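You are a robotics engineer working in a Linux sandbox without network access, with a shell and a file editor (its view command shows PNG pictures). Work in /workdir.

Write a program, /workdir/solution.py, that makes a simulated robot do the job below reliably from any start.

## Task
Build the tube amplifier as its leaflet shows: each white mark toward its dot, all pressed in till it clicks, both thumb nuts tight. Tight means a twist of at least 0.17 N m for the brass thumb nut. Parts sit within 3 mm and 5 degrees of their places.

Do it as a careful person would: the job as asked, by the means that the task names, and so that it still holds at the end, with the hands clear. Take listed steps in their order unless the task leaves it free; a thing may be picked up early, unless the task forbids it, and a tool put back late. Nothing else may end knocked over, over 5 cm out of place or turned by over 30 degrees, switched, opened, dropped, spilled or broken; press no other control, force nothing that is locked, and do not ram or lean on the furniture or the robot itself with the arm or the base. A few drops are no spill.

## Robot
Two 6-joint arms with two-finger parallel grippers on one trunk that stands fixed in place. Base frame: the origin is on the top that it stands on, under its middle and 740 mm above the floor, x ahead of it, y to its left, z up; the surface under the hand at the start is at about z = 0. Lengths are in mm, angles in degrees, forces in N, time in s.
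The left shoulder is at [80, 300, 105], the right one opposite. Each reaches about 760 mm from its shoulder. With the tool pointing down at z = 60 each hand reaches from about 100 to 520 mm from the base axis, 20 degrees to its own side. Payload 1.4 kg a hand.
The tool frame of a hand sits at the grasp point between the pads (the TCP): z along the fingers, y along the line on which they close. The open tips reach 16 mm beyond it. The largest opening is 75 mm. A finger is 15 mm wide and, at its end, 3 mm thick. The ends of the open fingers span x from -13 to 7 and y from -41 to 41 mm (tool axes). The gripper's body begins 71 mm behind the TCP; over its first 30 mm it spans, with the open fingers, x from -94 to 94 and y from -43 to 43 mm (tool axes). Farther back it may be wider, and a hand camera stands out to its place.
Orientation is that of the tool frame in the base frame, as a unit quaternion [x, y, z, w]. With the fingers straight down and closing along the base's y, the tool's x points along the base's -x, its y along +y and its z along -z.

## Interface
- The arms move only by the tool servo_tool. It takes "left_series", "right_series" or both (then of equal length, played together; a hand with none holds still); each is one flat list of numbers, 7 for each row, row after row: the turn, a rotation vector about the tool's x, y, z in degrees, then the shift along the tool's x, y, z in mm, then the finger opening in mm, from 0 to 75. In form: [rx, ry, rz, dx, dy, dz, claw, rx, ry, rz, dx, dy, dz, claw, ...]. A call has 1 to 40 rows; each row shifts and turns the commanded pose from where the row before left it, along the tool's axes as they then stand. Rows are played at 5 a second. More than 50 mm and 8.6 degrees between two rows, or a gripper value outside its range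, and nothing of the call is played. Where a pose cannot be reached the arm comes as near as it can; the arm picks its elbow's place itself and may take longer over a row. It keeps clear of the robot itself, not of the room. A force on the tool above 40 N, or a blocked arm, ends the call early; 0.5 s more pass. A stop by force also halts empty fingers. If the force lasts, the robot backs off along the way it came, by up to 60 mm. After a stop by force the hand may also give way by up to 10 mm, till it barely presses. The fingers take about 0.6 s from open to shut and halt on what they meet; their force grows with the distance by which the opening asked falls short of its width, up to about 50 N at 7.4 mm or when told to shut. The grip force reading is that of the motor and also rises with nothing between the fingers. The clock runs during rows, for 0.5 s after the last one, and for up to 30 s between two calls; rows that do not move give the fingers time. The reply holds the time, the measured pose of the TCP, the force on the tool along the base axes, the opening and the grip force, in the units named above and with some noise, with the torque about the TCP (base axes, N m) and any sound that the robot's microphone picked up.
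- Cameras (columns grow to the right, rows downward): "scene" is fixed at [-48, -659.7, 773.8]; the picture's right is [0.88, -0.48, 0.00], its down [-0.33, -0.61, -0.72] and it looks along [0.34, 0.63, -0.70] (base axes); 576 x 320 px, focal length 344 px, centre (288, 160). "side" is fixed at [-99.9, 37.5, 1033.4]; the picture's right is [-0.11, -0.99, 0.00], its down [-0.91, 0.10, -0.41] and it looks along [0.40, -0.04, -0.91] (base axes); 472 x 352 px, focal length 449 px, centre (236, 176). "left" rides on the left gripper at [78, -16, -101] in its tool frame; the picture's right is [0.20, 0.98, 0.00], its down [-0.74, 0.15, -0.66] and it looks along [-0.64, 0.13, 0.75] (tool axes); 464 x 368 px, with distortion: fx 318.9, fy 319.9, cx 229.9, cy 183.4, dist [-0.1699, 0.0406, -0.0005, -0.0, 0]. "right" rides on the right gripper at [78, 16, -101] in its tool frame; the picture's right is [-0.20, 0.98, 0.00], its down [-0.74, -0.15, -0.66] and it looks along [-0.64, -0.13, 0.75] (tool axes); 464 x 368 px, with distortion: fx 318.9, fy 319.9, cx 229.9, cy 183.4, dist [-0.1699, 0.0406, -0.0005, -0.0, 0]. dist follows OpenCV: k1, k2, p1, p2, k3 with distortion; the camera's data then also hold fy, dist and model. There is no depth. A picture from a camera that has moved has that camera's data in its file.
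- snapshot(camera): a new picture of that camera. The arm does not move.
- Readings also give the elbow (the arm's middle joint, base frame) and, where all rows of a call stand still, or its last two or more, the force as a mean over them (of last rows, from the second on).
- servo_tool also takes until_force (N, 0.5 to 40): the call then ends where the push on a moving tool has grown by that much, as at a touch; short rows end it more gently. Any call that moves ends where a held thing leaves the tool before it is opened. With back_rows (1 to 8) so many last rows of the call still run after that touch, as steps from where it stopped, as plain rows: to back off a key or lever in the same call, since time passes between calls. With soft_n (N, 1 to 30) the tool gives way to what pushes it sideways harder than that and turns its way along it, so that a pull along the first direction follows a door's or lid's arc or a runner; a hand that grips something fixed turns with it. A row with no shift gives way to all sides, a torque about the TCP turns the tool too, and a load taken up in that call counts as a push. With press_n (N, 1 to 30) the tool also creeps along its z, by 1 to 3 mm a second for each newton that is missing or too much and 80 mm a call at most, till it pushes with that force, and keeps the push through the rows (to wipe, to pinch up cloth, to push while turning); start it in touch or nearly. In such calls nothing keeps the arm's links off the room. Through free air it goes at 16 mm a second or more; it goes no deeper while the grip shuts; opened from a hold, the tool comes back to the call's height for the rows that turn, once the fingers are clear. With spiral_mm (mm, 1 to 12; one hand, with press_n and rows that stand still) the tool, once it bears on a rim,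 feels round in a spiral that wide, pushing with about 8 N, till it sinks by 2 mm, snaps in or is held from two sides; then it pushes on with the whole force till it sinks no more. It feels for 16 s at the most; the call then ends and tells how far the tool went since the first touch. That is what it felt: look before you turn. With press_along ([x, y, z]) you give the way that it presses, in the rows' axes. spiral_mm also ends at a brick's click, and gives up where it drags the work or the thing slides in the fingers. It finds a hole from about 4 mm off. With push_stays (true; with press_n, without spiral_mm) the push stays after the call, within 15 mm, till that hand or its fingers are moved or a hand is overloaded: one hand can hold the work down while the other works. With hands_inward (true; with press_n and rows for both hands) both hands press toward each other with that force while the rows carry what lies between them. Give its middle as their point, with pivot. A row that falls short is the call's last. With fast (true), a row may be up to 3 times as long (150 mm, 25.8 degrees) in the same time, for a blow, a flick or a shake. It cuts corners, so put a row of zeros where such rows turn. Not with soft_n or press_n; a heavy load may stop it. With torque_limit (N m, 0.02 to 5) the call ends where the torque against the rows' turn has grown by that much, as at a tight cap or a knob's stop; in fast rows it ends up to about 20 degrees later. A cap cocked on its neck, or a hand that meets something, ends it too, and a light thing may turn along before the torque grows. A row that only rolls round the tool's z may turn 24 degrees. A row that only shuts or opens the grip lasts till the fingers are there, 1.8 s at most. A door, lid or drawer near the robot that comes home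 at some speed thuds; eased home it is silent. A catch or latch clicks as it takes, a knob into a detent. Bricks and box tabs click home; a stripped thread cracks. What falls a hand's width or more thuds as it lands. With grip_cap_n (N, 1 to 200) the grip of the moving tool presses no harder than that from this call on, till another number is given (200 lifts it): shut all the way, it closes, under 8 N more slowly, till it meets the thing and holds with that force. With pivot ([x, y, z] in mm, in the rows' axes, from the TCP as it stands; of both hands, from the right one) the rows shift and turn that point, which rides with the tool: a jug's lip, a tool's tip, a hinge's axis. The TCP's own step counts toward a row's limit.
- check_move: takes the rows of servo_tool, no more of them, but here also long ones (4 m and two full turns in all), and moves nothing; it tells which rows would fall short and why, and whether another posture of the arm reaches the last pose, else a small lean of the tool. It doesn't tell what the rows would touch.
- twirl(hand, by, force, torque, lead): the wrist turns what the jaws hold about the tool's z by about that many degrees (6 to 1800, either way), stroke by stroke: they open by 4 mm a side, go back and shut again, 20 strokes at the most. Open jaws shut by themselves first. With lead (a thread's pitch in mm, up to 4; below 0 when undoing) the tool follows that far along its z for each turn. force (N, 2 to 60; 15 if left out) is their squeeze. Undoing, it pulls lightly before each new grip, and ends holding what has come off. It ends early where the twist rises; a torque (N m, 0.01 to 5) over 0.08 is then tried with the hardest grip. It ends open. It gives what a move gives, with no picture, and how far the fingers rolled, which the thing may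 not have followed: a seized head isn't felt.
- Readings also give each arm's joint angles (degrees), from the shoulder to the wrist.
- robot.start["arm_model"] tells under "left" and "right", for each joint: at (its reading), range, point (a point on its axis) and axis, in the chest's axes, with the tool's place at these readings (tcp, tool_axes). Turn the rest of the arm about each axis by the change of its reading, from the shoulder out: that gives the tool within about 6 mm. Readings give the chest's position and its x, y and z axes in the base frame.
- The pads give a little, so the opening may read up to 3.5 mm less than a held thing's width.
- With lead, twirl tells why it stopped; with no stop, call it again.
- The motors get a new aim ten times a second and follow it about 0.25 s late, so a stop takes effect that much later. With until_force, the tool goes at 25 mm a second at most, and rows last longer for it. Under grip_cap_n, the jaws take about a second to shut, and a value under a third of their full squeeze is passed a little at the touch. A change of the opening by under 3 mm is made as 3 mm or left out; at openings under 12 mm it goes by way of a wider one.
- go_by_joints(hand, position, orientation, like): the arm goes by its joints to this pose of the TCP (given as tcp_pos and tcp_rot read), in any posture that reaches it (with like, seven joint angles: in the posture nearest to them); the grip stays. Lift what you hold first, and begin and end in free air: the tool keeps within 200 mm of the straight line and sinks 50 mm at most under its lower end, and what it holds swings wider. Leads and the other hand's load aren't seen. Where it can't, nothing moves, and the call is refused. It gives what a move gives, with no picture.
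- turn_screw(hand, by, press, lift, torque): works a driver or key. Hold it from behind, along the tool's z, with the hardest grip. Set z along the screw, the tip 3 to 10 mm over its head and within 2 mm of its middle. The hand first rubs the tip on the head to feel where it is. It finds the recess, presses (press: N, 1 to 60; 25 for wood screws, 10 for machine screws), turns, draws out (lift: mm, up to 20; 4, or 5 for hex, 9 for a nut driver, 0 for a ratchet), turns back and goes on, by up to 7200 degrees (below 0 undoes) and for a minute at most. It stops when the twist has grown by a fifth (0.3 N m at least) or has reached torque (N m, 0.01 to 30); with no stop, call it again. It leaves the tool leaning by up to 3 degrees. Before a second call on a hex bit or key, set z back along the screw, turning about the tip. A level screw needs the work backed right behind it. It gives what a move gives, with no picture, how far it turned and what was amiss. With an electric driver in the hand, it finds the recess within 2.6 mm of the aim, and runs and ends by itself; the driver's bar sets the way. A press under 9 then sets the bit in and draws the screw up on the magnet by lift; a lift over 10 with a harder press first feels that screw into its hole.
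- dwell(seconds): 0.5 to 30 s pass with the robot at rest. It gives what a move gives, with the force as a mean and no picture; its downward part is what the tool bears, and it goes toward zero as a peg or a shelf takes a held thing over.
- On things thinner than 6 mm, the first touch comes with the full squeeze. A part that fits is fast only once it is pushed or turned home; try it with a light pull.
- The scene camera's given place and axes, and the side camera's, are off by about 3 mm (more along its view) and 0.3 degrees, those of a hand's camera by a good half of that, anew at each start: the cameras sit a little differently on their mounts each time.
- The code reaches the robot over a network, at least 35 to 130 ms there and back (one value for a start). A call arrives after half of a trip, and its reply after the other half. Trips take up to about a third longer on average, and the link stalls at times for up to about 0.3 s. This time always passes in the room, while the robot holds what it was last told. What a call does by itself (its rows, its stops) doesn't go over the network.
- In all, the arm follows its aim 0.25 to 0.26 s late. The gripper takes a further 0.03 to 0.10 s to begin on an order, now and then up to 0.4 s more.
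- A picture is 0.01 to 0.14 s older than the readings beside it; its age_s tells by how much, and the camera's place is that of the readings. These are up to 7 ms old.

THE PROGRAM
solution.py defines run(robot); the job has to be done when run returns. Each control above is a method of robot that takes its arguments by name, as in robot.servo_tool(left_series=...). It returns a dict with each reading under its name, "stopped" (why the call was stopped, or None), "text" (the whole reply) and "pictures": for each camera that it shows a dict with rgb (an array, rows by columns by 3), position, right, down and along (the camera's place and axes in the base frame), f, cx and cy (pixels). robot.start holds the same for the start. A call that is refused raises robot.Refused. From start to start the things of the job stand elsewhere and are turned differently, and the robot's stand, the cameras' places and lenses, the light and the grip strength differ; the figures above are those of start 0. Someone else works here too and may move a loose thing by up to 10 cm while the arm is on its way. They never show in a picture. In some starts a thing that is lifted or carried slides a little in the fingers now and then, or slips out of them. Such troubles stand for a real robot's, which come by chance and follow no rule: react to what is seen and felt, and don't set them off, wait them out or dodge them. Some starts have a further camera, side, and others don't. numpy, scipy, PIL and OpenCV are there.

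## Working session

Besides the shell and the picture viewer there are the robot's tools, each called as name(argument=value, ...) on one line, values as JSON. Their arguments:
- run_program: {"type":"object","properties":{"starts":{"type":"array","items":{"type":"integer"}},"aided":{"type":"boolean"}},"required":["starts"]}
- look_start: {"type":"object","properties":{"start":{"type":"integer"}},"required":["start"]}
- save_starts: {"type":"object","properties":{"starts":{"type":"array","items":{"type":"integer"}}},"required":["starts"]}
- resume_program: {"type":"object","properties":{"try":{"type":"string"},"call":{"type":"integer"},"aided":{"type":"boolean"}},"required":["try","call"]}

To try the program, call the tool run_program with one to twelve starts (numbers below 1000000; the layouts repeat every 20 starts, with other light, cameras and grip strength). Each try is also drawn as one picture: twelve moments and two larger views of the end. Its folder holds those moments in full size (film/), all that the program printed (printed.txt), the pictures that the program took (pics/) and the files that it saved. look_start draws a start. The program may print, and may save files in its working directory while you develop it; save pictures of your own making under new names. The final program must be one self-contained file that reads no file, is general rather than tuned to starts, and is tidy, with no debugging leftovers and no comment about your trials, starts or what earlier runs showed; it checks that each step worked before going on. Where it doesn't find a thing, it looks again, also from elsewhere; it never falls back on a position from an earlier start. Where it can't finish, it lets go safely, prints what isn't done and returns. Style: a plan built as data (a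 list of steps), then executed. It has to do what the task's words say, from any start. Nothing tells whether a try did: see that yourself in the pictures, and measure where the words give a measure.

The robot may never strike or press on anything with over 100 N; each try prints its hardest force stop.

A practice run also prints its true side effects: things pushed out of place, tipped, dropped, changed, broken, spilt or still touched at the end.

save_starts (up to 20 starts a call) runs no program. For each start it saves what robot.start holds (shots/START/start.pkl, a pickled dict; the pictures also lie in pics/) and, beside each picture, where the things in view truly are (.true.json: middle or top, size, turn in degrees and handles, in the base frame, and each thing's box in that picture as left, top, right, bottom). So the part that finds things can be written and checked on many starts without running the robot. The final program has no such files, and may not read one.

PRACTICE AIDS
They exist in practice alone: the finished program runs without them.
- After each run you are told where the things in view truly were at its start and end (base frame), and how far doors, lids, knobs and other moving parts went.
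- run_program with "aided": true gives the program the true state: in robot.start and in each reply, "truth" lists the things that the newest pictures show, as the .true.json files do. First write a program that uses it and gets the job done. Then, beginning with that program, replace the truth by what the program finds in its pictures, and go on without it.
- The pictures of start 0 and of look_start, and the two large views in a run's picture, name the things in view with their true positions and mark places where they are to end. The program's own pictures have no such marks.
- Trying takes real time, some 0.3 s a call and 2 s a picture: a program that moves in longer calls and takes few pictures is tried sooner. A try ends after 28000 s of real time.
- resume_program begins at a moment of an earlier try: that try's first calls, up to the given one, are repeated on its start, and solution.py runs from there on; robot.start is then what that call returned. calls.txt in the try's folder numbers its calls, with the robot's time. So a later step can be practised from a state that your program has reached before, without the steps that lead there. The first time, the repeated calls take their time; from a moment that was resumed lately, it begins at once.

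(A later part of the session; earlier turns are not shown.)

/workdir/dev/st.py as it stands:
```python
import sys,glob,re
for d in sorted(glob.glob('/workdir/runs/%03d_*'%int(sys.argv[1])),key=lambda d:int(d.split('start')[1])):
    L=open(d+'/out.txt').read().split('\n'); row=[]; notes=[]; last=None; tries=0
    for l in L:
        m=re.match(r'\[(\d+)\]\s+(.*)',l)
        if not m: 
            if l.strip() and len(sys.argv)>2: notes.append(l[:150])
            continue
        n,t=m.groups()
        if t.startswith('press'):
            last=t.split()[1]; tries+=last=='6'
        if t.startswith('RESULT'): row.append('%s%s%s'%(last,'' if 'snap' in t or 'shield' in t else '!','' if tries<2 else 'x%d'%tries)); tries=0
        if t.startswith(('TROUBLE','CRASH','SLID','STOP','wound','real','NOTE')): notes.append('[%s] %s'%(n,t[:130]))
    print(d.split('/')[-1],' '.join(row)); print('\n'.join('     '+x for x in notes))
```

run_program(starts=[7010,8011,9012,22,23,29,33,35,36,37,38,39], aided=true)

```text
start 7010: the program ran to its end; ended at 1846 s after 1364 calls; force stops 1, the hardest at 40 N; side effects: none; picture: runs/039_start7010/film.png
truly, at the start (base frame, mm): amplifier chassis middle [341.0, -14.0, 97.0], turned -87.0 degrees; guard bar middle [190.0, -22.0, 24.0], turned -87.0 degrees; output transformer middle [385.0, 367.0, 47.0], turned -70.0 degrees; can capacitor middle [389.0, 292.0, 49.0], turned -84.0 degrees; red-based power tube middle [393.0, 217.0, 58.0], turned -98.0 degrees; control knob middle [230.0, 358.0, 20.0], turned -112.0 degrees; output transformer middle [423.0, -313.0, 47.0], turned -65.0 degrees; can capacitor middle [428.0, -388.0, 49.0], turned -79.0 degrees; red-based power tube middle [419.0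, -238.0, 58.0], turned -93.0 degrees; control knob middle [273.0, -396.0, 20.0], turned -107.0 degrees; black-based rectifier tube middle [344.0, -242.0, 64.0], turned -60.0 degrees; small tube middle [319.0, 213.0, 37.0], turned -74.0 degrees; tube shield middle [234.0, 284.0, 36.0], turned -88.0 degrees; small tube middle [314.0, 288.0, 37.0], turned -102.0 degrees; tube shield middle [269.0, -321.0, 36.0], turned -116.0 degrees; small tube middle [348.0, -317.0, 37.0], turned -69.0 degrees
truly, at the end (base frame, mm): amplifier chassis middle [342.0, -14.0, 97.0], turned -87.0 degrees; guard bar middle [344.0, -14.0, 176.0], turned -87.0 degrees; output transformer middle [397.0, 104.0, 96.0], turned -86.0 degrees; can capacitor middle [402.0, 30.0, 98.0], turned -87.0 degrees; red-based power tube middle [340.0, 51.0, 107.0], turned -87.0 degrees; control knob middle [273.0, 108.0, 72.0], turned -88.0 degrees; output transformer middle [410.0, -125.0, 96.0], turned -87.0 degrees; can capacitor middle [406.0, -50.0, 98.0], turned -86.0 degrees; red-based power tube middle [347.0, -79.0, 107.0], turned -87.0 degrees; control knob middle [287.0, -142.0, 73.0], turned -88.0 degrees; black-based rectifier tube middle [344.0, -14.0, 113.0], turned -88.0 degrees; small tube middle [282.0, -17.0, 88.0], turned -73.0 degrees; tube shield middle [279.0, 39.0, 94.0], turned -96.0 degrees; small tube middle [279.0, 39.0, 88.0], turned -92.0 degrees; tube shield middle [285.0, -72.0, 93.0], turned -116.0 degrees; small tube middle [285.0, -73.0, 88.0], turned -79.0 degrees

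start 8011: the program ran to its end; ended at 365 s after 238 calls; force stops 0; side effects: none; picture: runs/039_start8011/film.png
truly, at the start (base frame, mm): amplifier chassis middle [350.0, -29.0, 97.0], turned -90.0 degrees; guard bar middle [198.0, -29.0, 24.0], turned -90.0 degrees; output transformer middle [414.0, 349.0, 47.0], turned -73.0 degrees; can capacitor middle [414.0, 274.0, 49.0], turned -87.0 degrees; red-based power tube middle [414.0, 199.0, 58.0], turned -101.0 degrees; control knob middle [259.0, 349.0, 20.0], turned -115.0 degrees; output transformer middle [416.0, -332.0, 47.0], turned -68.0 degrees; can capacitor middle [416.0, -407.0, 49.0], turned -82.0 degrees; red-based power tube middle [415.0, -257.0, 58.0], turned -96.0 degrees; control knob middle [261.0, -407.0, 20.0], turned -110.0 degrees; black-based rectifier tube middle [340.0, -257.0, 64.0], turned -63.0 degrees; small tube middle [339.0, 199.0, 37.0], turned -77.0 degrees; tube shield middle [259.0, 274.0, 36.0], turned -91.0 degrees; small tube middle [339.0, 274.0, 37.0], turned -105.0 degrees; tube shield middle [261.0, -332.0, 36.0], turned -119.0 degrees; small tube middle [341.0, -332.0, 37.0], turned -72.0 degrees
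truly, at the end (base frame, mm): amplifier chassis middle [350.0, -29.0, 97.0], turned -90.0 degrees; guard bar middle [198.0, -29.0, 24.0], turned -90.0 degrees; output transformer middle [412.0, 86.0, 96.0], turned -90.0 degrees; can capacitor middle [414.0, 274.0, 49.0], turned -87.0 degrees; red-based power tube middle [414.0, 199.0, 58.0], turned -101.0 degrees; control knob middle [259.0, 349.0, 20.0], turned -115.0 degrees; output transformer middle [358.0, -353.0, 48.0], turned -68.0 degrees; can capacitor middle [416.0, -407.0, 49.0], turned -82.0 degrees; red-based power tube middle [415.0, -257.0, 58.0], turned -96.0 degrees; control knob middle [261.0, -407.0, 20.0], turned -110.0 degrees; black-based rectifier tube middle [340.0, -257.0, 64.0], turned -63.0 degrees; small tube middle [339.0, 199.0, 37.0], turned -77.0 degrees; tube shield middle [259.0, 274.0, 36.0], turned -91.0 degrees; small tube middle [339.0, 274.0, 37.0], turned -105.0 degrees; tube shield middle [261.0, -332.0, 36.0], turned -119.0 degrees; small tube middle [292.0, -276.0, 19.0], turned -25.0 degrees
fit the left transformer: FORCED transformer
fit the right transformer: stopped in row 8 (right hand): the held thing left the tool; the commanded pose is now the measured one
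fit the right transformer: a transformer is not to be found
fit the right transformer: a transformer is not to be found
fit the right transformer: a transformer is not to be found
fit the right transformer: a transformer is not to be found
fit the right transformer: a transformer is not to be found
take the hands clear: right hand out of reach, approached as far as the arm can: row 1 (row 1: joint 4 at its end (1 is at the shoulder); short by 9.0 mm and 0.0 degrees)
take the hands clear: right hand out of reach, approached as far as the arm can: row 1 (row 1: joint 4 at its end (1 is at the shoulder); short by 4.0 mm and 0.0 degrees)
take the hands clear: right hand out of reach, approached as far as the arm can: row 1 (row 1: joint 4 at its end (1 is at the shoulder); short by 4.0 mm and 0.0 degrees)
take the hands clear: right hand out of reach, approached as far as the arm can: row 1 (row 1: joint 4 at its end (1 is at the shoulder); short by 4.0 mm and 0.0 degrees)
take the hands clear: right hand out of reach, approached as far as the arm can: row 1 (row 1: joint 4 at its end (1 is at the shoulder); short by 5.0 mm and 0.0 degrees)
take the hands clear: right hand out of reach, approached as far as the arm can: row 1 (row 1: joint 4 at its end (1 is at the shoulder); short by 4.0 mm and 0.0 degrees)
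not done: fit the right transformer
not done: fit the right capacitor
not done: fit the left capacitor
not done: fit the left power tube
not done: fit the middle rectifier tube
not done: fit the right power tube
not done: fit the right small tube
not done: fit the left small tube
not done: fit the middle small tube
not done: fit the left shield
not done: fit the middle shield
not done: fit the right shield
not done: fit the right knob
not done: fit the left knob
not done: fit the middle guard bar
not done: fit the right thumb nut
not done: fit the left thumb nut
not done: take the hands clear

start 9012: the program ran to its end; ended at 1211 s after 926 calls; force stops 0; side effects: none; picture: runs/039_start9012/film.png
truly, at the start (base frame, mm): amplifier chassis middle [351.0, -36.0, 97.0], turned -89.0 degrees; guard bar middle [199.0, -38.0, 24.0], turned -89.0 degrees; output transformer middle [411.0, 342.0, 47.0], turned -72.0 degrees; can capacitor middle [412.0, 267.0, 49.0], turned -86.0 degrees; red-based power tube middle [413.0, 192.0, 58.0], turned -100.0 degrees; control knob middle [256.0, 341.0, 20.0], turned -114.0 degrees; output transformer middle [419.0, -338.0, 47.0], turned -67.0 degrees; can capacitor middle [420.0, -413.0, 49.0], turned -81.0 degrees; red-based power tube middle [418.0, -263.0, 58.0], turned -95.0 degrees; control knob middle [265.0, -415.0, 20.0], turned -109.0 degrees; black-based rectifier tube middle [343.0, -264.0, 64.0], turned -62.0 degrees; small tube middle [338.0, 192.0, 37.0], turned -76.0 degrees; tube shield middle [257.0, 266.0, 36.0], turned -90.0 degrees; small tube middle [337.0, 267.0, 37.0], turned -104.0 degrees; tube shield middle [264.0, -340.0, 36.0], turned -118.0 degrees; small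 tube middle [344.0, -339.0, 37.0], turned -71.0 degrees
truly, at the end (base frame, mm): amplifier chassis middle [351.0, -36.0, 97.0], turned -89.0 degrees; guard bar middle [199.0, -38.0, 24.0], turned -89.0 degrees; output transformer middle [411.0, 79.0, 96.0], turned -89.0 degrees; can capacitor middle [413.0, 4.0, 98.0], turned -90.0 degrees; red-based power tube middle [352.0, 29.0, 107.0], turned -89.0 degrees; control knob middle [256.0, 340.0, 20.0], turned -114.0 degrees; output transformer middle [414.0, -151.0, 96.0], turned -89.0 degrees; can capacitor middle [414.0, -76.0, 98.0], turned -89.0 degrees; red-based power tube middle [354.0, -101.0, 107.0], turned -89.0 degrees; control knob middle [266.0, -415.0, 20.0], turned -109.0 degrees; black-based rectifier tube middle [353.0, -36.0, 113.0], turned -89.0 degrees; small tube middle [291.0, -37.0, 88.0], turned -76.0 degrees; tube shield middle [192.0, 300.0, 23.0], turned -117.0 degrees; small tube middle [290.0, 19.0, 88.0], turned -95.0 degrees; tube shield middle [265.0, -340.0, 36.0], turned -118.0 degrees; small tube middle [292.0, -93.0, 88.0], turned -102.0 degrees
fit the left transformer: the left hand finds no free way
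fit the left transformer: stopped in row 5 (left hand): the held thing left the tool; the commanded pose is now the measured one
fit the left transformer: FORCED transformer
fit the right capacitor: FORCED capacitor
fit the left power tube: FORCED power tube
fit the middle rectifier tube: FORCED rectifier tube
fit the right small tube: FORCED small tube
fit the left shield: FORCED shield
fit the left shield: the shield is not where it was
fit the left shield: a shield is not to be found
fit the left shield: a shield is not to be found
fit the left shield: a shield is not to be found
fit the left shield: a shield is not to be found
not done: fit the left shield
not done: fit the middle shield
not done: fit the right shield
not done: fit the right knob
not done: fit the left knob
not done: fit the middle guard bar
not done: fit the right thumb nut
not done: fit the left thumb nut

start 22: the program ran to its end; ended at 1477 s after 1009 calls; force stops 0; side effects: none; picture: runs/039_start22/film.png
truly, at the start (base frame, mm): amplifier chassis middle [357.0, -28.0, 97.0], turned -91.0 degrees; guard bar middle [205.0, -25.0, 24.0], turned -91.0 degrees; output transformer middle [427.0, 349.0, 47.0], turned -74.0 degrees; can capacitor middle [426.0, 274.0, 49.0], turned -88.0 degrees; red-based power tube middle [425.0, 199.0, 58.0], turned -102.0 degrees; control knob middle [272.0, 352.0, 20.0], turned -116.0 degrees; output transformer middle [417.0, -332.0, 47.0], turned -69.0 degrees; can capacitor middle [416.0, -407.0, 49.0], turned -83.0 degrees; red-based power tube middle [418.0, -257.0, 58.0], turned -97.0 degrees; control knob middle [261.0, -404.0, 20.0], turned -111.0 degrees; black-based rectifier tube middle [343.0, -255.0,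 64.0], turned -64.0 degrees; small tube middle [350.0, 201.0, 37.0], turned -78.0 degrees; tube shield middle [271.0, 277.0, 36.0], turned -92.0 degrees; small tube middle [351.0, 276.0, 37.0], turned -106.0 degrees; tube shield middle [262.0, -329.0, 36.0], turned -120.0 degrees; small tube middle [342.0, -330.0, 37.0], turned -73.0 degrees
truly, at the end (base frame, mm): amplifier chassis middle [357.0, -28.0, 97.0], turned -91.0 degrees; guard bar middle [359.0, -28.0, 176.0], turned -91.0 degrees; output transformer middle [421.0, 86.0, 96.0], turned -90.0 degrees; can capacitor middle [420.0, 11.0, 98.0], turned -91.0 degrees; red-based power tube middle [360.0, 37.0, 107.0], turned -91.0 degrees; control knob middle [297.0, 98.0, 72.0], turned -90.0 degrees; output transformer middle [417.0, -144.0, 96.0], turned -91.0 degrees; can capacitor middle [418.0, -69.0, 98.0], turned -90.0 degrees; red-based power tube middle [358.0, -93.0, 107.0], turned -91.0 degrees; control knob middle [293.0, -152.0, 72.0], turned -91.0 degrees; black-based rectifier tube middle [359.0, -28.0, 113.0], turned -92.0 degrees; small tube middle [297.0, -27.0, 88.0], turned -77.0 degrees; tube shield middle [298.0, 29.0, 93.0], turned -72.0 degrees; small tube middle [298.0, 29.0, 88.0], turned -96.0 degrees; tube shield middle [297.0, -83.0, 93.0], turned -150.0 degrees; small tube middle [296.0, -83.0, 88.0], turned -83.0 degrees

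start 23: the program ran to its end; ended at 1524 s after 1029 calls; force stops 0; side effects: none; picture: runs/039_start23/film.png
truly, at the start (base frame, mm): amplifier chassis middle [349.0, -38.0, 97.0], turned -89.0 degrees; guard bar middle [197.0, -39.0, 24.0], turned -89.0 degrees; output transformer middle [410.0, 341.0, 47.0], turned -72.0 degrees; can capacitor middle [411.0, 266.0, 49.0], turned -86.0 degrees; red-based power tube middle [412.0, 191.0, 58.0], turned -100.0 degrees; control knob middle [256.0, 339.0, 20.0], turned -114.0 degrees; output transformer middle [417.0, -340.0, 47.0], turned -67.0 degrees; can capacitor middle [418.0, -415.0, 49.0], turned -81.0 degrees; red-based power tube middle [416.0, -265.0, 58.0], turned -95.0 degrees; control knob middle [263.0, -417.0, 20.0], turned -109.0 degrees; black-based rectifier tube middle [341.0, -266.0, 64.0], turned -62.0 degrees; small tube middle [337.0, 190.0, 37.0], turned -76.0 degrees; tube shield middle [256.0, 264.0, 36.0], turned -90.0 degrees; small tube middle [336.0, 265.0, 37.0], turned -104.0 degrees; tube shield middle [262.0, -342.0, 36.0], turned -118.0 degrees; small tube middle [342.0, -341.0, 37.0], turned -71.0 degrees
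truly, at the end (base frame, mm): amplifier chassis middle [349.0, -38.0, 97.0], turned -89.0 degrees; guard bar middle [352.0, -37.0, 176.0], turned -90.0 degrees; output transformer middle [410.0, 78.0, 96.0], turned -89.0 degrees; can capacitor middle [411.0, 3.0, 99.0], turned -88.0 degrees; red-based power tube middle [351.0, 27.0, 107.0], turned -89.0 degrees; control knob middle [286.0, 87.0, 72.0], turned -91.0 degrees; output transformer middle [412.0, -152.0, 96.0], turned -90.0 degrees; can capacitor middle [412.0, -77.0, 98.0], turned -90.0 degrees; red-based power tube middle [352.0, -103.0, 107.0], turned -89.0 degrees; control knob middle [288.0, -163.0, 72.0], turned -90.0 degrees; black-based rectifier tube middle [351.0, -38.0, 113.0], turned -90.0 degrees; small tube middle [289.0, -38.0, 88.0], turned -75.0 degrees; tube shield middle [289.0, 18.0, 93.0], turned -80.0 degrees; small tube middle [289.0, 18.0, 88.0], turned -95.0 degrees; tube shield middle [290.0, -95.0, 93.0], turned -145.0 degrees; small tube middle [290.0, -94.0, 88.0], turned -82.0 degrees
fit the right shield: the shield is not where it was

start 29: the program ran to its end; ended at 948 s after 684 calls; force stops 0; side effects: none; picture: runs/039_start29/film.png
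truly, at the start (base frame, mm): amplifier chassis middle [346.0, -14.0, 97.0], turned -89.0 degrees; guard bar middle [194.0, -18.0, 24.0], turned -89.0 degrees; output transformer middle [401.0, 365.0, 47.0], turned -72.0 degrees; can capacitor middle [403.0, 290.0, 49.0], turned -86.0 degrees; red-based power tube middle [405.0, 215.0, 58.0], turned -100.0 degrees; control knob middle [247.0, 361.0, 20.0], turned -114.0 degrees; output transformer middle [419.0, -316.0, 47.0], turned -67.0 degrees; can capacitor middle [421.0, -391.0, 49.0], turned -81.0 degrees; red-based power tube middle [417.0, -241.0, 58.0], turned -95.0 degrees; control knob middle [266.0, -394.0, 20.0], turned -109.0 degrees; black-based rectifier tube middle [342.0, -243.0, 64.0], turned -62.0 degrees; small tube middle [330.0, 213.0, 37.0], turned -76.0 degrees; tube shield middle [248.0, 286.0, 36.0], turned -90.0 degrees; small tube middle [328.0, 288.0, 37.0], turned -104.0 degrees; tube shield middle [264.0, -319.0, 36.0], turned -118.0 degrees; small tube middle [344.0, -317.0, 37.0], turned -71.0 degrees
truly, at the end (base frame, mm): amplifier chassis middle [346.0, -14.0, 97.0], turned -89.0 degrees; guard bar middle [348.0, -15.0, 177.0], turned -89.0 degrees; output transformer middle [405.0, 102.0, 96.0], turned -88.0 degrees; can capacitor middle [407.0, 27.0, 98.0], turned -89.0 degrees; red-based power tube middle [346.0, 51.0, 107.0], turned -88.0 degrees; control knob middle [281.0, 109.0, 72.0], turned -89.0 degrees; output transformer middle [411.0, -128.0, 96.0], turned -89.0 degrees; can capacitor middle [409.0, -53.0, 98.0], turned -87.0 degrees; red-based power tube middle [350.0, -79.0, 107.0], turned -88.0 degrees; control knob middle [287.0, -141.0, 72.0], turned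 -88.0 degrees; black-based rectifier tube middle [348.0, -14.0, 113.0], turned -89.0 degrees; small tube middle [286.0, -16.0, 88.0], turned -74.0 degrees; tube shield middle [285.0, 40.0, 93.0], turned -90.0 degrees; small tube middle [285.0, 40.0, 88.0], turned -94.0 degrees; tube shield middle [288.0, -72.0, 93.0], turned -97.0 degrees; small tube middle [288.0, -72.0, 88.0], turned -81.0 degrees
fit the right thumb nut: a place is out of the right arm's reach
fit the right thumb nut: a place is out of the right arm's reach
fit the right thumb nut: a place is out of the right arm's reach
fit the right thumb nut: a place is out of the right arm's reach
fit the right thumb nut: a place is out of the right arm's reach
fit the right thumb nut: a place is out of the right arm's reach
not done: fit the right thumb nut
not done: fit the left thumb nut

start 33: the program ran to its end; ended at 1511 s after 1013 calls; force stops 0; side effects: none; picture: runs/039_start33/film.png
truly, at the start (base frame, mm): amplifier chassis middle [358.0, -45.0, 97.0], turned -92.0 degrees; guard bar middle [206.0, -41.0, 24.0], turned -92.0 degrees; output transformer middle [433.0, 331.0, 47.0], turned -75.0 degrees; can capacitor middle [431.0, 256.0, 49.0], turned -89.0 degrees; red-based power tube middle [429.0, 181.0, 58.0], turned -103.0 degrees; control knob middle [278.0, 335.0, 20.0], turned -117.0 degrees; output transformer middle [415.0, -350.0, 47.0], turned -70.0 degrees; can capacitor middle [413.0, -425.0, 49.0], turned -84.0 degrees; red-based power tube middle [417.0, -275.0, 58.0], turned -98.0 degrees; control knob middle [258.0, -421.0, 20.0], turned -112.0 degrees; black-based rectifier tube middle [342.0, -273.0, 64.0], turned -65.0 degrees; small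 tube middle [354.0, 183.0, 37.0], turned -79.0 degrees; tube shield middle [276.0, 260.0, 36.0], turned -93.0 degrees; small tube middle [356.0, 258.0, 37.0], turned -107.0 degrees; tube shield middle [260.0, -346.0, 36.0], turned -121.0 degrees; small tube middle [340.0, -348.0, 37.0], turned -74.0 degrees
truly, at the end (base frame, mm): amplifier chassis middle [358.0, -45.0, 97.0], turned -92.0 degrees; guard bar middle [360.0, -45.0, 176.0], turned -91.0 degrees; output transformer middle [423.0, 68.0, 96.0], turned -91.0 degrees; can capacitor middle [421.0, -7.0, 98.0], turned -92.0 degrees; red-based power tube middle [362.0, 20.0, 107.0], turned -92.0 degrees; control knob middle [299.0, 82.0, 72.0], turned -93.0 degrees; output transformer middle [417.0, -162.0, 96.0], turned -92.0 degrees; can capacitor middle [419.0, -87.0, 98.0], turned -90.0 degrees; red-based power tube middle [358.0, -110.0, 107.0], turned -92.0 degrees; control knob middle [293.0, -168.0, 72.0], turned -92.0 degrees; black-based rectifier tube middle [360.0, -45.0, 113.0], turned -92.0 degrees; small tube middle [298.0, -43.0, 88.0], turned -78.0 degrees; tube shield middle [300.0, 13.0, 93.0], turned -71.0 degrees; small tube middle [300.0, 13.0, 88.0], turned -96.0 degrees; tube shield middle [297.0, -99.0, 93.0], turned -140.0 degrees; small tube middle [297.0, -99.0, 88.0], turned -84.0 degrees
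fit the left capacitor: the chassis is not where it was

start 35: the program ran to its end; ended at 1490 s after 948 calls; force stops 0; side effects: none; picture: runs/039_start35/film.png
truly, at the start (base frame, mm): amplifier chassis middle [355.0, -30.0, 97.0], turned -90.0 degrees; guard bar middle [203.0, -30.0, 24.0], turned -90.0 degrees; output transformer middle [420.0, 348.0, 47.0], turned -73.0 degrees; can capacitor middle [420.0, 273.0, 49.0], turned -87.0 degrees; red-based power tube middle [420.0, 198.0, 58.0], turned -101.0 degrees; control knob middle [265.0, 348.0, 20.0], turned -115.0 degrees; output transformer middle [420.0, -333.0, 47.0], turned -68.0 degrees; can capacitor middle [420.0, -408.0, 49.0], turned -82.0 degrees; red-based power tube middle [420.0, -258.0, 58.0], turned -96.0 degrees; control knob middle [265.0, -408.0, 20.0], turned -110.0 degrees; black-based rectifier tube middle [345.0, -258.0, 64.0], turned -63.0 degrees; small tube middle [345.0, 198.0, 37.0], turned -77.0 degrees; tube shield middle [265.0, 273.0, 36.0], turned -91.0 degrees; small tube middle [345.0, 273.0, 37.0], turned -105.0 degrees; tube shield middle [265.0, -333.0, 36.0], turned -119.0 degrees; small tube middle [345.0, -333.0, 37.0], turned -72.0 degrees
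truly, at the end (base frame, mm): amplifier chassis middle [355.0, -30.0, 97.0], turned -90.0 degrees; guard bar middle [357.0, -30.0, 176.0], turned -90.0 degrees; output transformer middle [417.0, 85.0, 96.0], turned -89.0 degrees; can capacitor middle [418.0, 10.0, 98.0], turned -90.0 degrees; red-based power tube middle [357.0, 35.0, 107.0], turned -90.0 degrees; control knob middle [293.0, 95.0, 72.0], turned -90.0 degrees; output transformer middle [417.0, -145.0, 96.0], turned -90.0 degrees; can capacitor middle [417.0, -70.0, 98.0], turned -90.0 degrees; red-based power tube middle [357.0, -95.0, 107.0], turned -90.0 degrees; control knob middle [293.0, -155.0, 72.0], turned -90.0 degrees; black-based rectifier tube middle [357.0, -30.0, 113.0], turned -91.0 degrees; small tube middle [295.0, -30.0, 88.0], turned -76.0 degrees; tube shield middle [295.0, 26.0, 93.0], turned -81.0 degrees; small tube middle [295.0, 26.0, 88.0], turned -95.0 degrees; tube shield middle [295.0, -86.0, 93.0], turned -163.0 degrees; small tube middle [295.0, -86.0, 88.0], turned -82.0 degrees
fit the left knob: the knob is not where it was

start 36: the program ran to its end; ended at 1483 s after 974 calls; force stops 0; side effects: none; picture: runs/039_start36/film.png
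truly, at the start (base frame, mm): amplifier chassis middle [355.0, -30.0, 97.0], turned -90.0 degrees; guard bar middle [203.0, -30.0, 24.0], turned -90.0 degrees; output transformer middle [420.0, 348.0, 47.0], turned -73.0 degrees; can capacitor middle [420.0, 273.0, 49.0], turned -87.0 degrees; red-based power tube middle [420.0, 198.0, 58.0], turned -101.0 degrees; control knob middle [265.0, 348.0, 20.0], turned -115.0 degrees; output transformer middle [420.0, -333.0, 47.0], turned -68.0 degrees; can capacitor middle [420.0, -408.0, 49.0], turned -82.0 degrees; red-based power tube middle [420.0, -258.0, 58.0], turned -96.0 degrees; control knob middle [265.0, -408.0, 20.0], turned -110.0 degrees; black-based rectifier tube middle [345.0, -258.0, 64.0], turned -63.0 degrees; small tube middle [345.0, 198.0, 37.0], turned -77.0 degrees; tube shield middle [265.0, 273.0, 36.0], turned -91.0 degrees; small tube middle [345.0, 273.0, 37.0], turned -105.0 degrees; tube shield middle [265.0, -333.0, 36.0], turned -119.0 degrees; small tube middle [345.0, -333.0, 37.0], turned -72.0 degrees
truly, at the end (base frame, mm): amplifier chassis middle [355.0, -30.0, 97.0], turned -90.0 degrees; guard bar middle [357.0, -29.0, 176.0], turned -90.0 degrees; output transformer middle [417.0, 85.0, 96.0], turned -90.0 degrees; can capacitor middle [417.0, 10.0, 98.0], turned -91.0 degrees; red-based power tube middle [357.0, 35.0, 107.0], turned -90.0 degrees; control knob middle [293.0, 95.0, 72.0], turned -90.0 degrees; output transformer middle [417.0, -145.0, 96.0], turned -91.0 degrees; can capacitor middle [417.0, -70.0, 98.0], turned -90.0 degrees; red-based power tube middle [357.0, -95.0, 107.0], turned -90.0 degrees; control knob middle [293.0, -155.0, 72.0], turned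 -89.0 degrees; black-based rectifier tube middle [357.0, -30.0, 113.0], turned -90.0 degrees; small tube middle [295.0, -30.0, 88.0], turned -77.0 degrees; tube shield middle [295.0, 26.0, 93.0], turned -81.0 degrees; small tube middle [295.0, 26.0, 88.0], turned -95.0 degrees; tube shield middle [295.0, -86.0, 93.0], turned -110.0 degrees; small tube middle [295.0, -86.0, 88.0], turned -83.0 degrees

start 37: the program ran to its end; ended at 1548 s after 1001 calls; force stops 0; side effects: none; picture: runs/039_start37/film.png
truly, at the start (base frame, mm): amplifier chassis middle [355.0, -30.0, 97.0], turned -90.0 degrees; guard bar middle [203.0, -30.0, 24.0], turned -90.0 degrees; output transformer middle [420.0, 348.0, 47.0], turned -73.0 degrees; can capacitor middle [420.0, 273.0, 49.0], turned -87.0 degrees; red-based power tube middle [420.0, 198.0, 58.0], turned -101.0 degrees; control knob middle [265.0, 348.0, 20.0], turned -115.0 degrees; output transformer middle [420.0, -333.0, 47.0], turned -68.0 degrees; can capacitor middle [420.0, -408.0, 49.0], turned -82.0 degrees; red-based power tube middle [420.0, -258.0, 58.0], turned -96.0 degrees; control knob middle [265.0, -408.0, 20.0], turned -110.0 degrees; black-based rectifier tube middle [345.0, -258.0, 64.0], turned -63.0 degrees; small tube middle [345.0, 198.0, 37.0], turned -77.0 degrees; tube shield middle [265.0, 273.0, 36.0], turned -91.0 degrees; small tube middle [345.0, 273.0, 37.0], turned -105.0 degrees; tube shield middle [265.0, -333.0, 36.0], turned -119.0 degrees; small tube middle [345.0, -333.0, 37.0], turned -72.0 degrees
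truly, at the end (base frame, mm): amplifier chassis middle [356.0, -30.0, 97.0], turned -90.0 degrees; guard bar middle [358.0, -31.0, 176.0], turned -91.0 degrees; output transformer middle [418.0, 84.0, 96.0], turned -90.0 degrees; can capacitor middle [418.0, 9.0, 98.0], turned -91.0 degrees; red-based power tube middle [358.0, 35.0, 107.0], turned -89.0 degrees; control knob middle [294.0, 95.0, 72.0], turned -90.0 degrees; output transformer middle [417.0, -146.0, 96.0], turned -90.0 degrees; can capacitor middle [417.0, -71.0, 98.0], turned -90.0 degrees; red-based power tube middle [357.0, -95.0, 107.0], turned -90.0 degrees; control knob middle [293.0, -155.0, 72.0], turned -90.0 degrees; black-based rectifier tube middle [358.0, -30.0, 113.0], turned -91.0 degrees; small tube middle [296.0, -30.0, 88.0], turned -77.0 degrees; tube shield middle [296.0, 26.0, 93.0], turned -81.0 degrees; small tube middle [296.0, 26.0, 88.0], turned -95.0 degrees; tube shield middle [295.0, -86.0, 93.0], turned -140.0 degrees; small tube middle [295.0, -86.0, 88.0], turned -82.0 degrees

start 38: the program ran to its end; ended at 1531 s after 990 calls; force stops 0; side effects: none; picture: runs/039_start38/film.png
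truly, at the start (base frame, mm): amplifier chassis middle [355.0, -30.0, 97.0], turned -90.0 degrees; guard bar middle [203.0, -30.0, 24.0], turned -90.0 degrees; output transformer middle [420.0, 348.0, 47.0], turned -73.0 degrees; can capacitor middle [420.0, 273.0, 49.0], turned -87.0 degrees; red-based power tube middle [420.0, 198.0, 58.0], turned -101.0 degrees; control knob middle [265.0, 348.0, 20.0], turned -115.0 degrees; output transformer middle [420.0, -333.0, 47.0], turned -68.0 degrees; can capacitor middle [420.0, -408.0, 49.0], turned -82.0 degrees; red-based power tube middle [420.0, -258.0, 58.0], turned -96.0 degrees; control knob middle [265.0, -408.0, 20.0], turned -110.0 degrees; black-based rectifier tube middle [345.0, -258.0, 64.0], turned -63.0 degrees; small tube middle [345.0, 198.0, 37.0], turned -77.0 degrees; tube shield middle [265.0, 273.0, 36.0], turned -91.0 degrees; small tube middle [345.0, 273.0, 37.0], turned -105.0 degrees; tube shield middle [265.0, -333.0, 36.0], turned -119.0 degrees; small tube middle [345.0, -333.0, 37.0], turned -72.0 degrees
truly, at the end (base frame, mm): amplifier chassis middle [356.0, -30.0, 97.0], turned -90.0 degrees; guard bar middle [358.0, -29.0, 176.0], turned -90.0 degrees; output transformer middle [417.0, 85.0, 96.0], turned -89.0 degrees; can capacitor middle [417.0, 10.0, 98.0], turned -90.0 degrees; red-based power tube middle [358.0, 35.0, 107.0], turned -90.0 degrees; control knob middle [293.0, 95.0, 72.0], turned -90.0 degrees; output transformer middle [418.0, -145.0, 96.0], turned -90.0 degrees; can capacitor middle [418.0, -70.0, 98.0], turned -90.0 degrees; red-based power tube middle [358.0, -95.0, 107.0], turned -90.0 degrees; control knob middle [294.0, -155.0, 72.0], turned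 -89.0 degrees; black-based rectifier tube middle [358.0, -30.0, 113.0], turned -92.0 degrees; small tube middle [296.0, -30.0, 88.0], turned -77.0 degrees; tube shield middle [296.0, 26.0, 93.0], turned -81.0 degrees; small tube middle [296.0, 26.0, 88.0], turned -95.0 degrees; tube shield middle [296.0, -86.0, 93.0], turned -108.0 degrees; small tube middle [296.0, -86.0, 88.0], turned -82.0 degrees

start 39: the program ran to its end; ended at 1547 s after 1030 calls; force stops 0; side effects: none; picture: runs/039_start39/film.png
truly, at the start (base frame, mm): amplifier chassis middle [355.0, -30.0, 97.0], turned -90.0 degrees; guard bar middle [203.0, -30.0, 24.0], turned -90.0 degrees; output transformer middle [420.0, 348.0, 47.0], turned -73.0 degrees; can capacitor middle [420.0, 273.0, 49.0], turned -87.0 degrees; red-based power tube middle [420.0, 198.0, 58.0], turned -101.0 degrees; control knob middle [265.0, 348.0, 20.0], turned -115.0 degrees; output transformer middle [420.0, -333.0, 47.0], turned -68.0 degrees; can capacitor middle [420.0, -408.0, 49.0], turned -82.0 degrees; red-based power tube middle [420.0, -258.0, 58.0], turned -96.0 degrees; control knob middle [265.0, -408.0, 20.0], turned -110.0 degrees; black-based rectifier tube middle [345.0, -258.0, 64.0], turned -63.0 degrees; small tube middle [345.0, 198.0, 37.0], turned -77.0 degrees; tube shield middle [265.0, 273.0, 36.0], turned -91.0 degrees; small tube middle [345.0, 273.0, 37.0], turned -105.0 degrees; tube shield middle [265.0, -333.0, 36.0], turned -119.0 degrees; small tube middle [345.0, -333.0, 37.0], turned -72.0 degrees
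truly, at the end (base frame, mm): amplifier chassis middle [355.0, -30.0, 97.0], turned -90.0 degrees; guard bar middle [357.0, -30.0, 176.0], turned -90.0 degrees; output transformer middle [417.0, 85.0, 96.0], turned -89.0 degrees; can capacitor middle [418.0, 10.0, 98.0], turned -90.0 degrees; red-based power tube middle [357.0, 35.0, 107.0], turned -90.0 degrees; control knob middle [293.0, 95.0, 72.0], turned -90.0 degrees; output transformer middle [417.0, -145.0, 96.0], turned -90.0 degrees; can capacitor middle [418.0, -70.0, 98.0], turned -90.0 degrees; red-based power tube middle [357.0, -95.0, 107.0], turned -90.0 degrees; control knob middle [293.0, -155.0, 72.0], turned -89.0 degrees; black-based rectifier tube middle [357.0, -30.0, 113.0], turned -90.0 degrees; small tube middle [295.0, -30.0, 88.0], turned -77.0 degrees; tube shield middle [295.0, 26.0, 93.0], turned -81.0 degrees; small tube middle [295.0, 26.0, 88.0], turned -95.0 degrees; tube shield middle [296.0, -86.0, 93.0], turned -108.0 degrees; small tube middle [295.0, -86.0, 88.0], turned -82.0 degrees
```

```bash
cd /workdir; sed -i "s/'real','NOTE'/'NOTE'/; s/'wound',//" dev/st.py; python3 dev/st.py 39 | grep -v "push home\|survey 0 \[\]\|FORCED\|not to be found" | cut -c1-170
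```

```text
039_start22 26 26 22 22 22 18 22 18 18 18 22x2 22 22x2 22 22 22! 22!
     [49] NOTE survey 0 ['power tube']
     [67] NOTE survey -35 []
     [363] SLID [0.6 0.1 0.5 0.1 2.1 0. ]
039_start23 26 26 26 22x4 26 18 14 18 18 10 22 22 22 18 22x2 22! 22!
     [47] NOTE survey 0 ['power tube']
     [65] NOTE survey -35 []
     [566] TROUBLE fit the right shield the shield is not where it was
     [574] NOTE gathered shield [ 261.7 -342.3    8.1] 0 [ 192.1 -398.1    8.6]
039_start29 22 26 22 22 18 22 22 18 18 18 18 22 22 18 18
     [49] NOTE survey 0 ['power tube']
     [67] NOTE survey -35 []
     [113] SLID [ 5.  -0.8 15.1  0.4  3.2  0.2]
     [113] SLID [-1.2 -0.1 -0.1  0.2 -3.9  0.5]
     [671] TROUBLE fit the right thumb nut a place is out of the right arm's reach
     [673] TROUBLE fit the right thumb nut a place is out of the right arm's reach
     [675] TROUBLE fit the right thumb nut a place is out of the right arm's reach
     [677] TROUBLE fit the right thumb nut a place is out of the right arm's reach
     [679] TROUBLE fit the right thumb nut a place is out of the right arm's reach
     [681] TROUBLE fit the right thumb nut a place is out of the right arm's reach
039_start33 22 26 22 18 26 18 22 18 18 18 18 22 22 22 26 26! 26!
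     [49] NOTE survey 0 ['power tube']
     [67] NOTE survey -35 []
     [198] TROUBLE fit the left capacitor the chassis is not where it was
     [229] NOTE chassis [-0.2 -0.3  0.   0.   0.  -0.1]
039_start35 22 22 26 18 14 18 26 18 14x2 18 18 22 22 18 18 18! 18!
     [49] NOTE survey 0 ['power tube']
     [67] NOTE survey -35 []
     [116] SLID [-0.9 -0.5  3.2  0.2 -3.4  0.1]
     [116] SLID [ 0.6  0.1 -0.1 -0.1  1.5 -0.4]
     [347] SLID [-0.6  0.  -0.6 -0.2 -1.7  0.4]
     [597] TROUBLE fit the left knob the knob is not where it was
     [605] NOTE gathered knob [265.2 346.4   9.5] 0 [212.7 323.7   9.9]
039_start36 26 22 22 22 22 14 18 18 18 18 18 22x2 22 18 22 22! 22!
     [49] NOTE survey 0 ['power tube']
     [67] NOTE survey -35 []
039_start37 22 22 22 22 18 14 14 18 18x2 18 18 22 22 26 22 22! 22!
     [49] NOTE survey 0 ['power tube']
     [67] NOTE survey -35 []
     [356] SLID [ 0.4  0.4  1.  -0.1  1.3 -0. ]
     [375] SLID [0.  0.1 0.4 0.  0.7 0. ]
039_start38 22 26 26 18 14 18 18 18 18 18 18 22x3 22 22 22 22! 22!
     [49] NOTE survey 0 ['power tube']
     [67] NOTE survey -35 []
039_start39 26 22 22 22 22 18 22 18 18x4 18 22x2 22x2 22 18 18 18! 18!
     [49] NOTE survey 0 ['power tube']
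     [67] NOTE survey -35 []
039_start7010 12! 12!x2 12!x2 12!x2 12!x3 12!x2 12!x2 12!x2 12!x2 12!x2 12x2 12x2 12 12! 12!x3 38!x2 38!
     [49] NOTE survey 0 ['power tube']
     [67] NOTE survey -35 []
     [291] STOP stopped in row 2 (left hand): the force on the tool passed its limit at 40 N (the readings are from after the stop); the comm
039_start8011 
     [49] NOTE survey 0 ['power tube']
     [67] NOTE survey -35 []
     [77] SLID [ 5.8  0.5 15.1 -0.4 -0.5  0. ]
     [130] TROUBLE fit the right transformer stopped in row 8 (right hand): the held thing left the tool; the commanded pose is now the measu
     [142] NOTE gathered transformer [ 418.8 -300.5  159.6] 1 [ 414.4 -256.3   26.2]
     [160] NOTE survey 0 ['transformer']
     [178] NOTE survey -35 ['transformer']
     [196] NOTE survey 30 ['transformer']
     [216] TROUBLE take the hands clear right hand out of reach, approached as far as the arm can: row 1 (row 1: joint 4 at its end (1 is at 
     [220] TROUBLE take the hands clear right hand out of reach, approached as far as the arm can: row 1 (row 1: joint 4 at its end (1 is at 
     [224] TROUBLE take the hands clear right hand out of reach, approached as far as the arm can: row 1 (row 1: joint 4 at its end (1 is at 
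     [228] TROUBLE take the hands clear right hand out of reach, approached as far as the arm can: row 1 (row 1: joint 4 at its end (1 is at 
     [232] TROUBLE take the hands clear right hand out of reach, approached as far as the arm can: row 1 (row 1: joint 4 at its end (1 is at 
     [236] TROUBLE take the hands clear right hand out of reach, approached as far as the arm can: row 1 (row 1: joint 4 at its end (1 is at 
039_start9012 22x3 18x3 22x2 14x2 18 18x8 18x2 18
     [49] NOTE survey 0 ['power tube']
     [67] NOTE survey -35 []
     [78] SLID [ 8.7  0.2 23.8  0.  -1.3  0.6]
     [78] TROUBLE fit the left transformer the left hand finds no free way
     [117] TROUBLE fit the left transformer stopped in row 5 (left hand): the held thing left the tool; the commanded pose is now the measure
     [125] NOTE gathered transformer [411.3 326.5 121.1] 0 [419.9 341.7  25.8]
     [844] TROUBLE fit the left shield the shield is not where it was
     [856] NOTE gathered shield [259.5 266.9  10. ] 1 [411.1  78.7  74.8]
     [873] NOTE survey 0 ['shield']
     [891] NOTE survey -35 ['shield']
     [909] NOTE survey 30 ['shield']
```

```bash
cd /workdir && for s in 8011 9012; do echo "== $s"; awk -F'[][]' '$2>=66 && $2<=132' runs/039_start$s/out.txt | grep -v "down\|chassis\|press" | cut -c1-150 | head -32; done; echo; sed -n '/^12[4-9] \|^13[0-2] /p' runs/039_start8011/io.txt | cut -c1-260
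```

```text
== 8011
[67] NOTE survey -35 []
[67] == state fit the left transformer
[67] transformer left 2.8 yaw 17 0 lean 10 [415.6 349.6  24.8]
[70]   seen 70 0.97
[72]   seen 72 1.0
[74]   at [ 0.9 -0.1  0.1 -0.   0.  -0.2] [ 0.3 -0.4  1.   0.1 -0.1  0.2]
[77]   SLID [ 5.8  0.5 15.1 -0.4 -0.5  0. ]
[77]   held 77 0.95 [0. 0. 0. 0. 0. 0.]
[77] == state picked
[79]   held 79 0.96 [ 0.4 -0.6  0.1  0.5  0.3  0.8]
[85]   held 85 0.94 [ 0.2 -0.4 -0.1  0.3  0.1  0.5]
[87] TROUBLE fit the left transformer FORCED transformer
[87] == state trouble
[90]   pulled -4.3 [ 3.5 -2.6 -1.2]
[93] == state fit the left transformer
[94]   home 94 0.87 [ 0.3 -0.9  0.5  0.1  0.1  0. ]
[94] NOTE push home left transformer 0.5344881231377485
[117] == state fit the right transformer
[117] transformer right 8.5 yaw 22 0 lean 10 [ 415.1 -332.3   25.6]
[120]   seen 120 0.96
[122]   seen 122 0.87
[126]   at [1.4 1.6 0.4 0.2 0.  0.1] [-0.3 -0.3 -1.6  0.1  0.4  0.1]
[129]   held 129 0.98 [ 0.3 -0.9  0.6  0.5  0.6  0.1]
[129] == state picked
[130] TROUBLE fit the right transformer stopped in row 8 (right hand): the held thing left the tool; the commanded pose is now the measured one
[130] == state trouble
== 9012
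[67] NOTE survey -35 []
[67] == state fit the left transformer
[67] transformer left 9.4 yaw 17 1 lean 14 [413.7 342.   25.7]
[70]   seen 70 0.94
[72]   seen 72 0.98
[75]   at [-0.3  2.4 -0.2  0.   0.1  0.8] [-0.1  0.2  0.1  0.1 -0.2 -0. ]
[78]   SLID [ 8.7  0.2 23.8  0.  -1.3  0.6]
[78]   held 78 0.96 [0. 0. 0. 0. 0. 0.]
[78] == state picked
[78] TROUBLE fit the left transformer the left hand finds no free way
[78] == state trouble
[82]   held 82 0.99 [-0.1 -0.1 -0.1  0.  -0.2  0.1]
[107] == state fit the left transformer
[107] transformer left 12.4 yaw 18 1 lean 14 [413.4 344.4  25.4]
[109]   seen 109 0.9
[111]   seen 111 0.94
[113]   at [ 0.6 -0.3  0.1  0.   0.  -0.1] [ 0.5 -0.1 -0.8 -0.   0.3  0.1]
[116]   held 116 0.99 [ 0.1 -0.2  1.  -0.1  0.  -0.1]
[116] == state picked
[117] TROUBLE fit the left transformer stopped in row 5 (left hand): the held thing left the tool; the commanded pose is now the measured one
[117] == state trouble
[125] NOTE gathered transformer [411.3 326.5 121.1] 0 [419.9 341.7  25.8]
[125] == state fit the left transformer
[125] transformer left 10.4 yaw 33 1 lean 14 [419.9 341.7  25.8]
[127]   seen 127 0.96
[129]   seen 129 0.94
[131]   at [ 0.6  2.  -0.1  0.   0.1  0. ] [ 0.2 -1.   0.2  0.3 -0.2 -0.1]

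124 203.2 servo right 1 {} [415.7, -333.2, 73.5] F [0.5, 0.9, 1.1] M [0.04, 0.03, 0.05] g 69.9 0.0
125 204.1 servo right 1 {} [415.6, -333.1, 70.6] F [-1.2, -0.7, -0.5] M [0.0, 0.06, -0.01] g 69.9 0.0
126 204.9 servo right 1 {} [415.7, -333.1, 70.7] F [-2.0, -0.5, -0.3] M [0.04, 0.01, 0.03] g 69.9 0.0
127 206.4 servo right 4 {} [417.0, -332.6, 70.9] F [-0.1, -0.3, 0.3] M [0.06, 0.0, 0.0] g 45.8 58.9
128 208.3 servo right 6 {} [414.6, -332.2, 97.2] F [-2.0, -0.6, -4.6] M [0.0, -0.05, 0.04] g 45.8 59.3
129 snapshot right
130 211.6 servo right 19 {} [414.0, -302.4, 206.2] F [1.4, 0.0, -0.2] M [-0.01, 0.02, 0.03] g 0.0 45.5 heard: thud stopped in row 8 (right hand): the held thing left the tool; the commanded pose is now the measured one
131 snapshot scene
132 snapshot right
```

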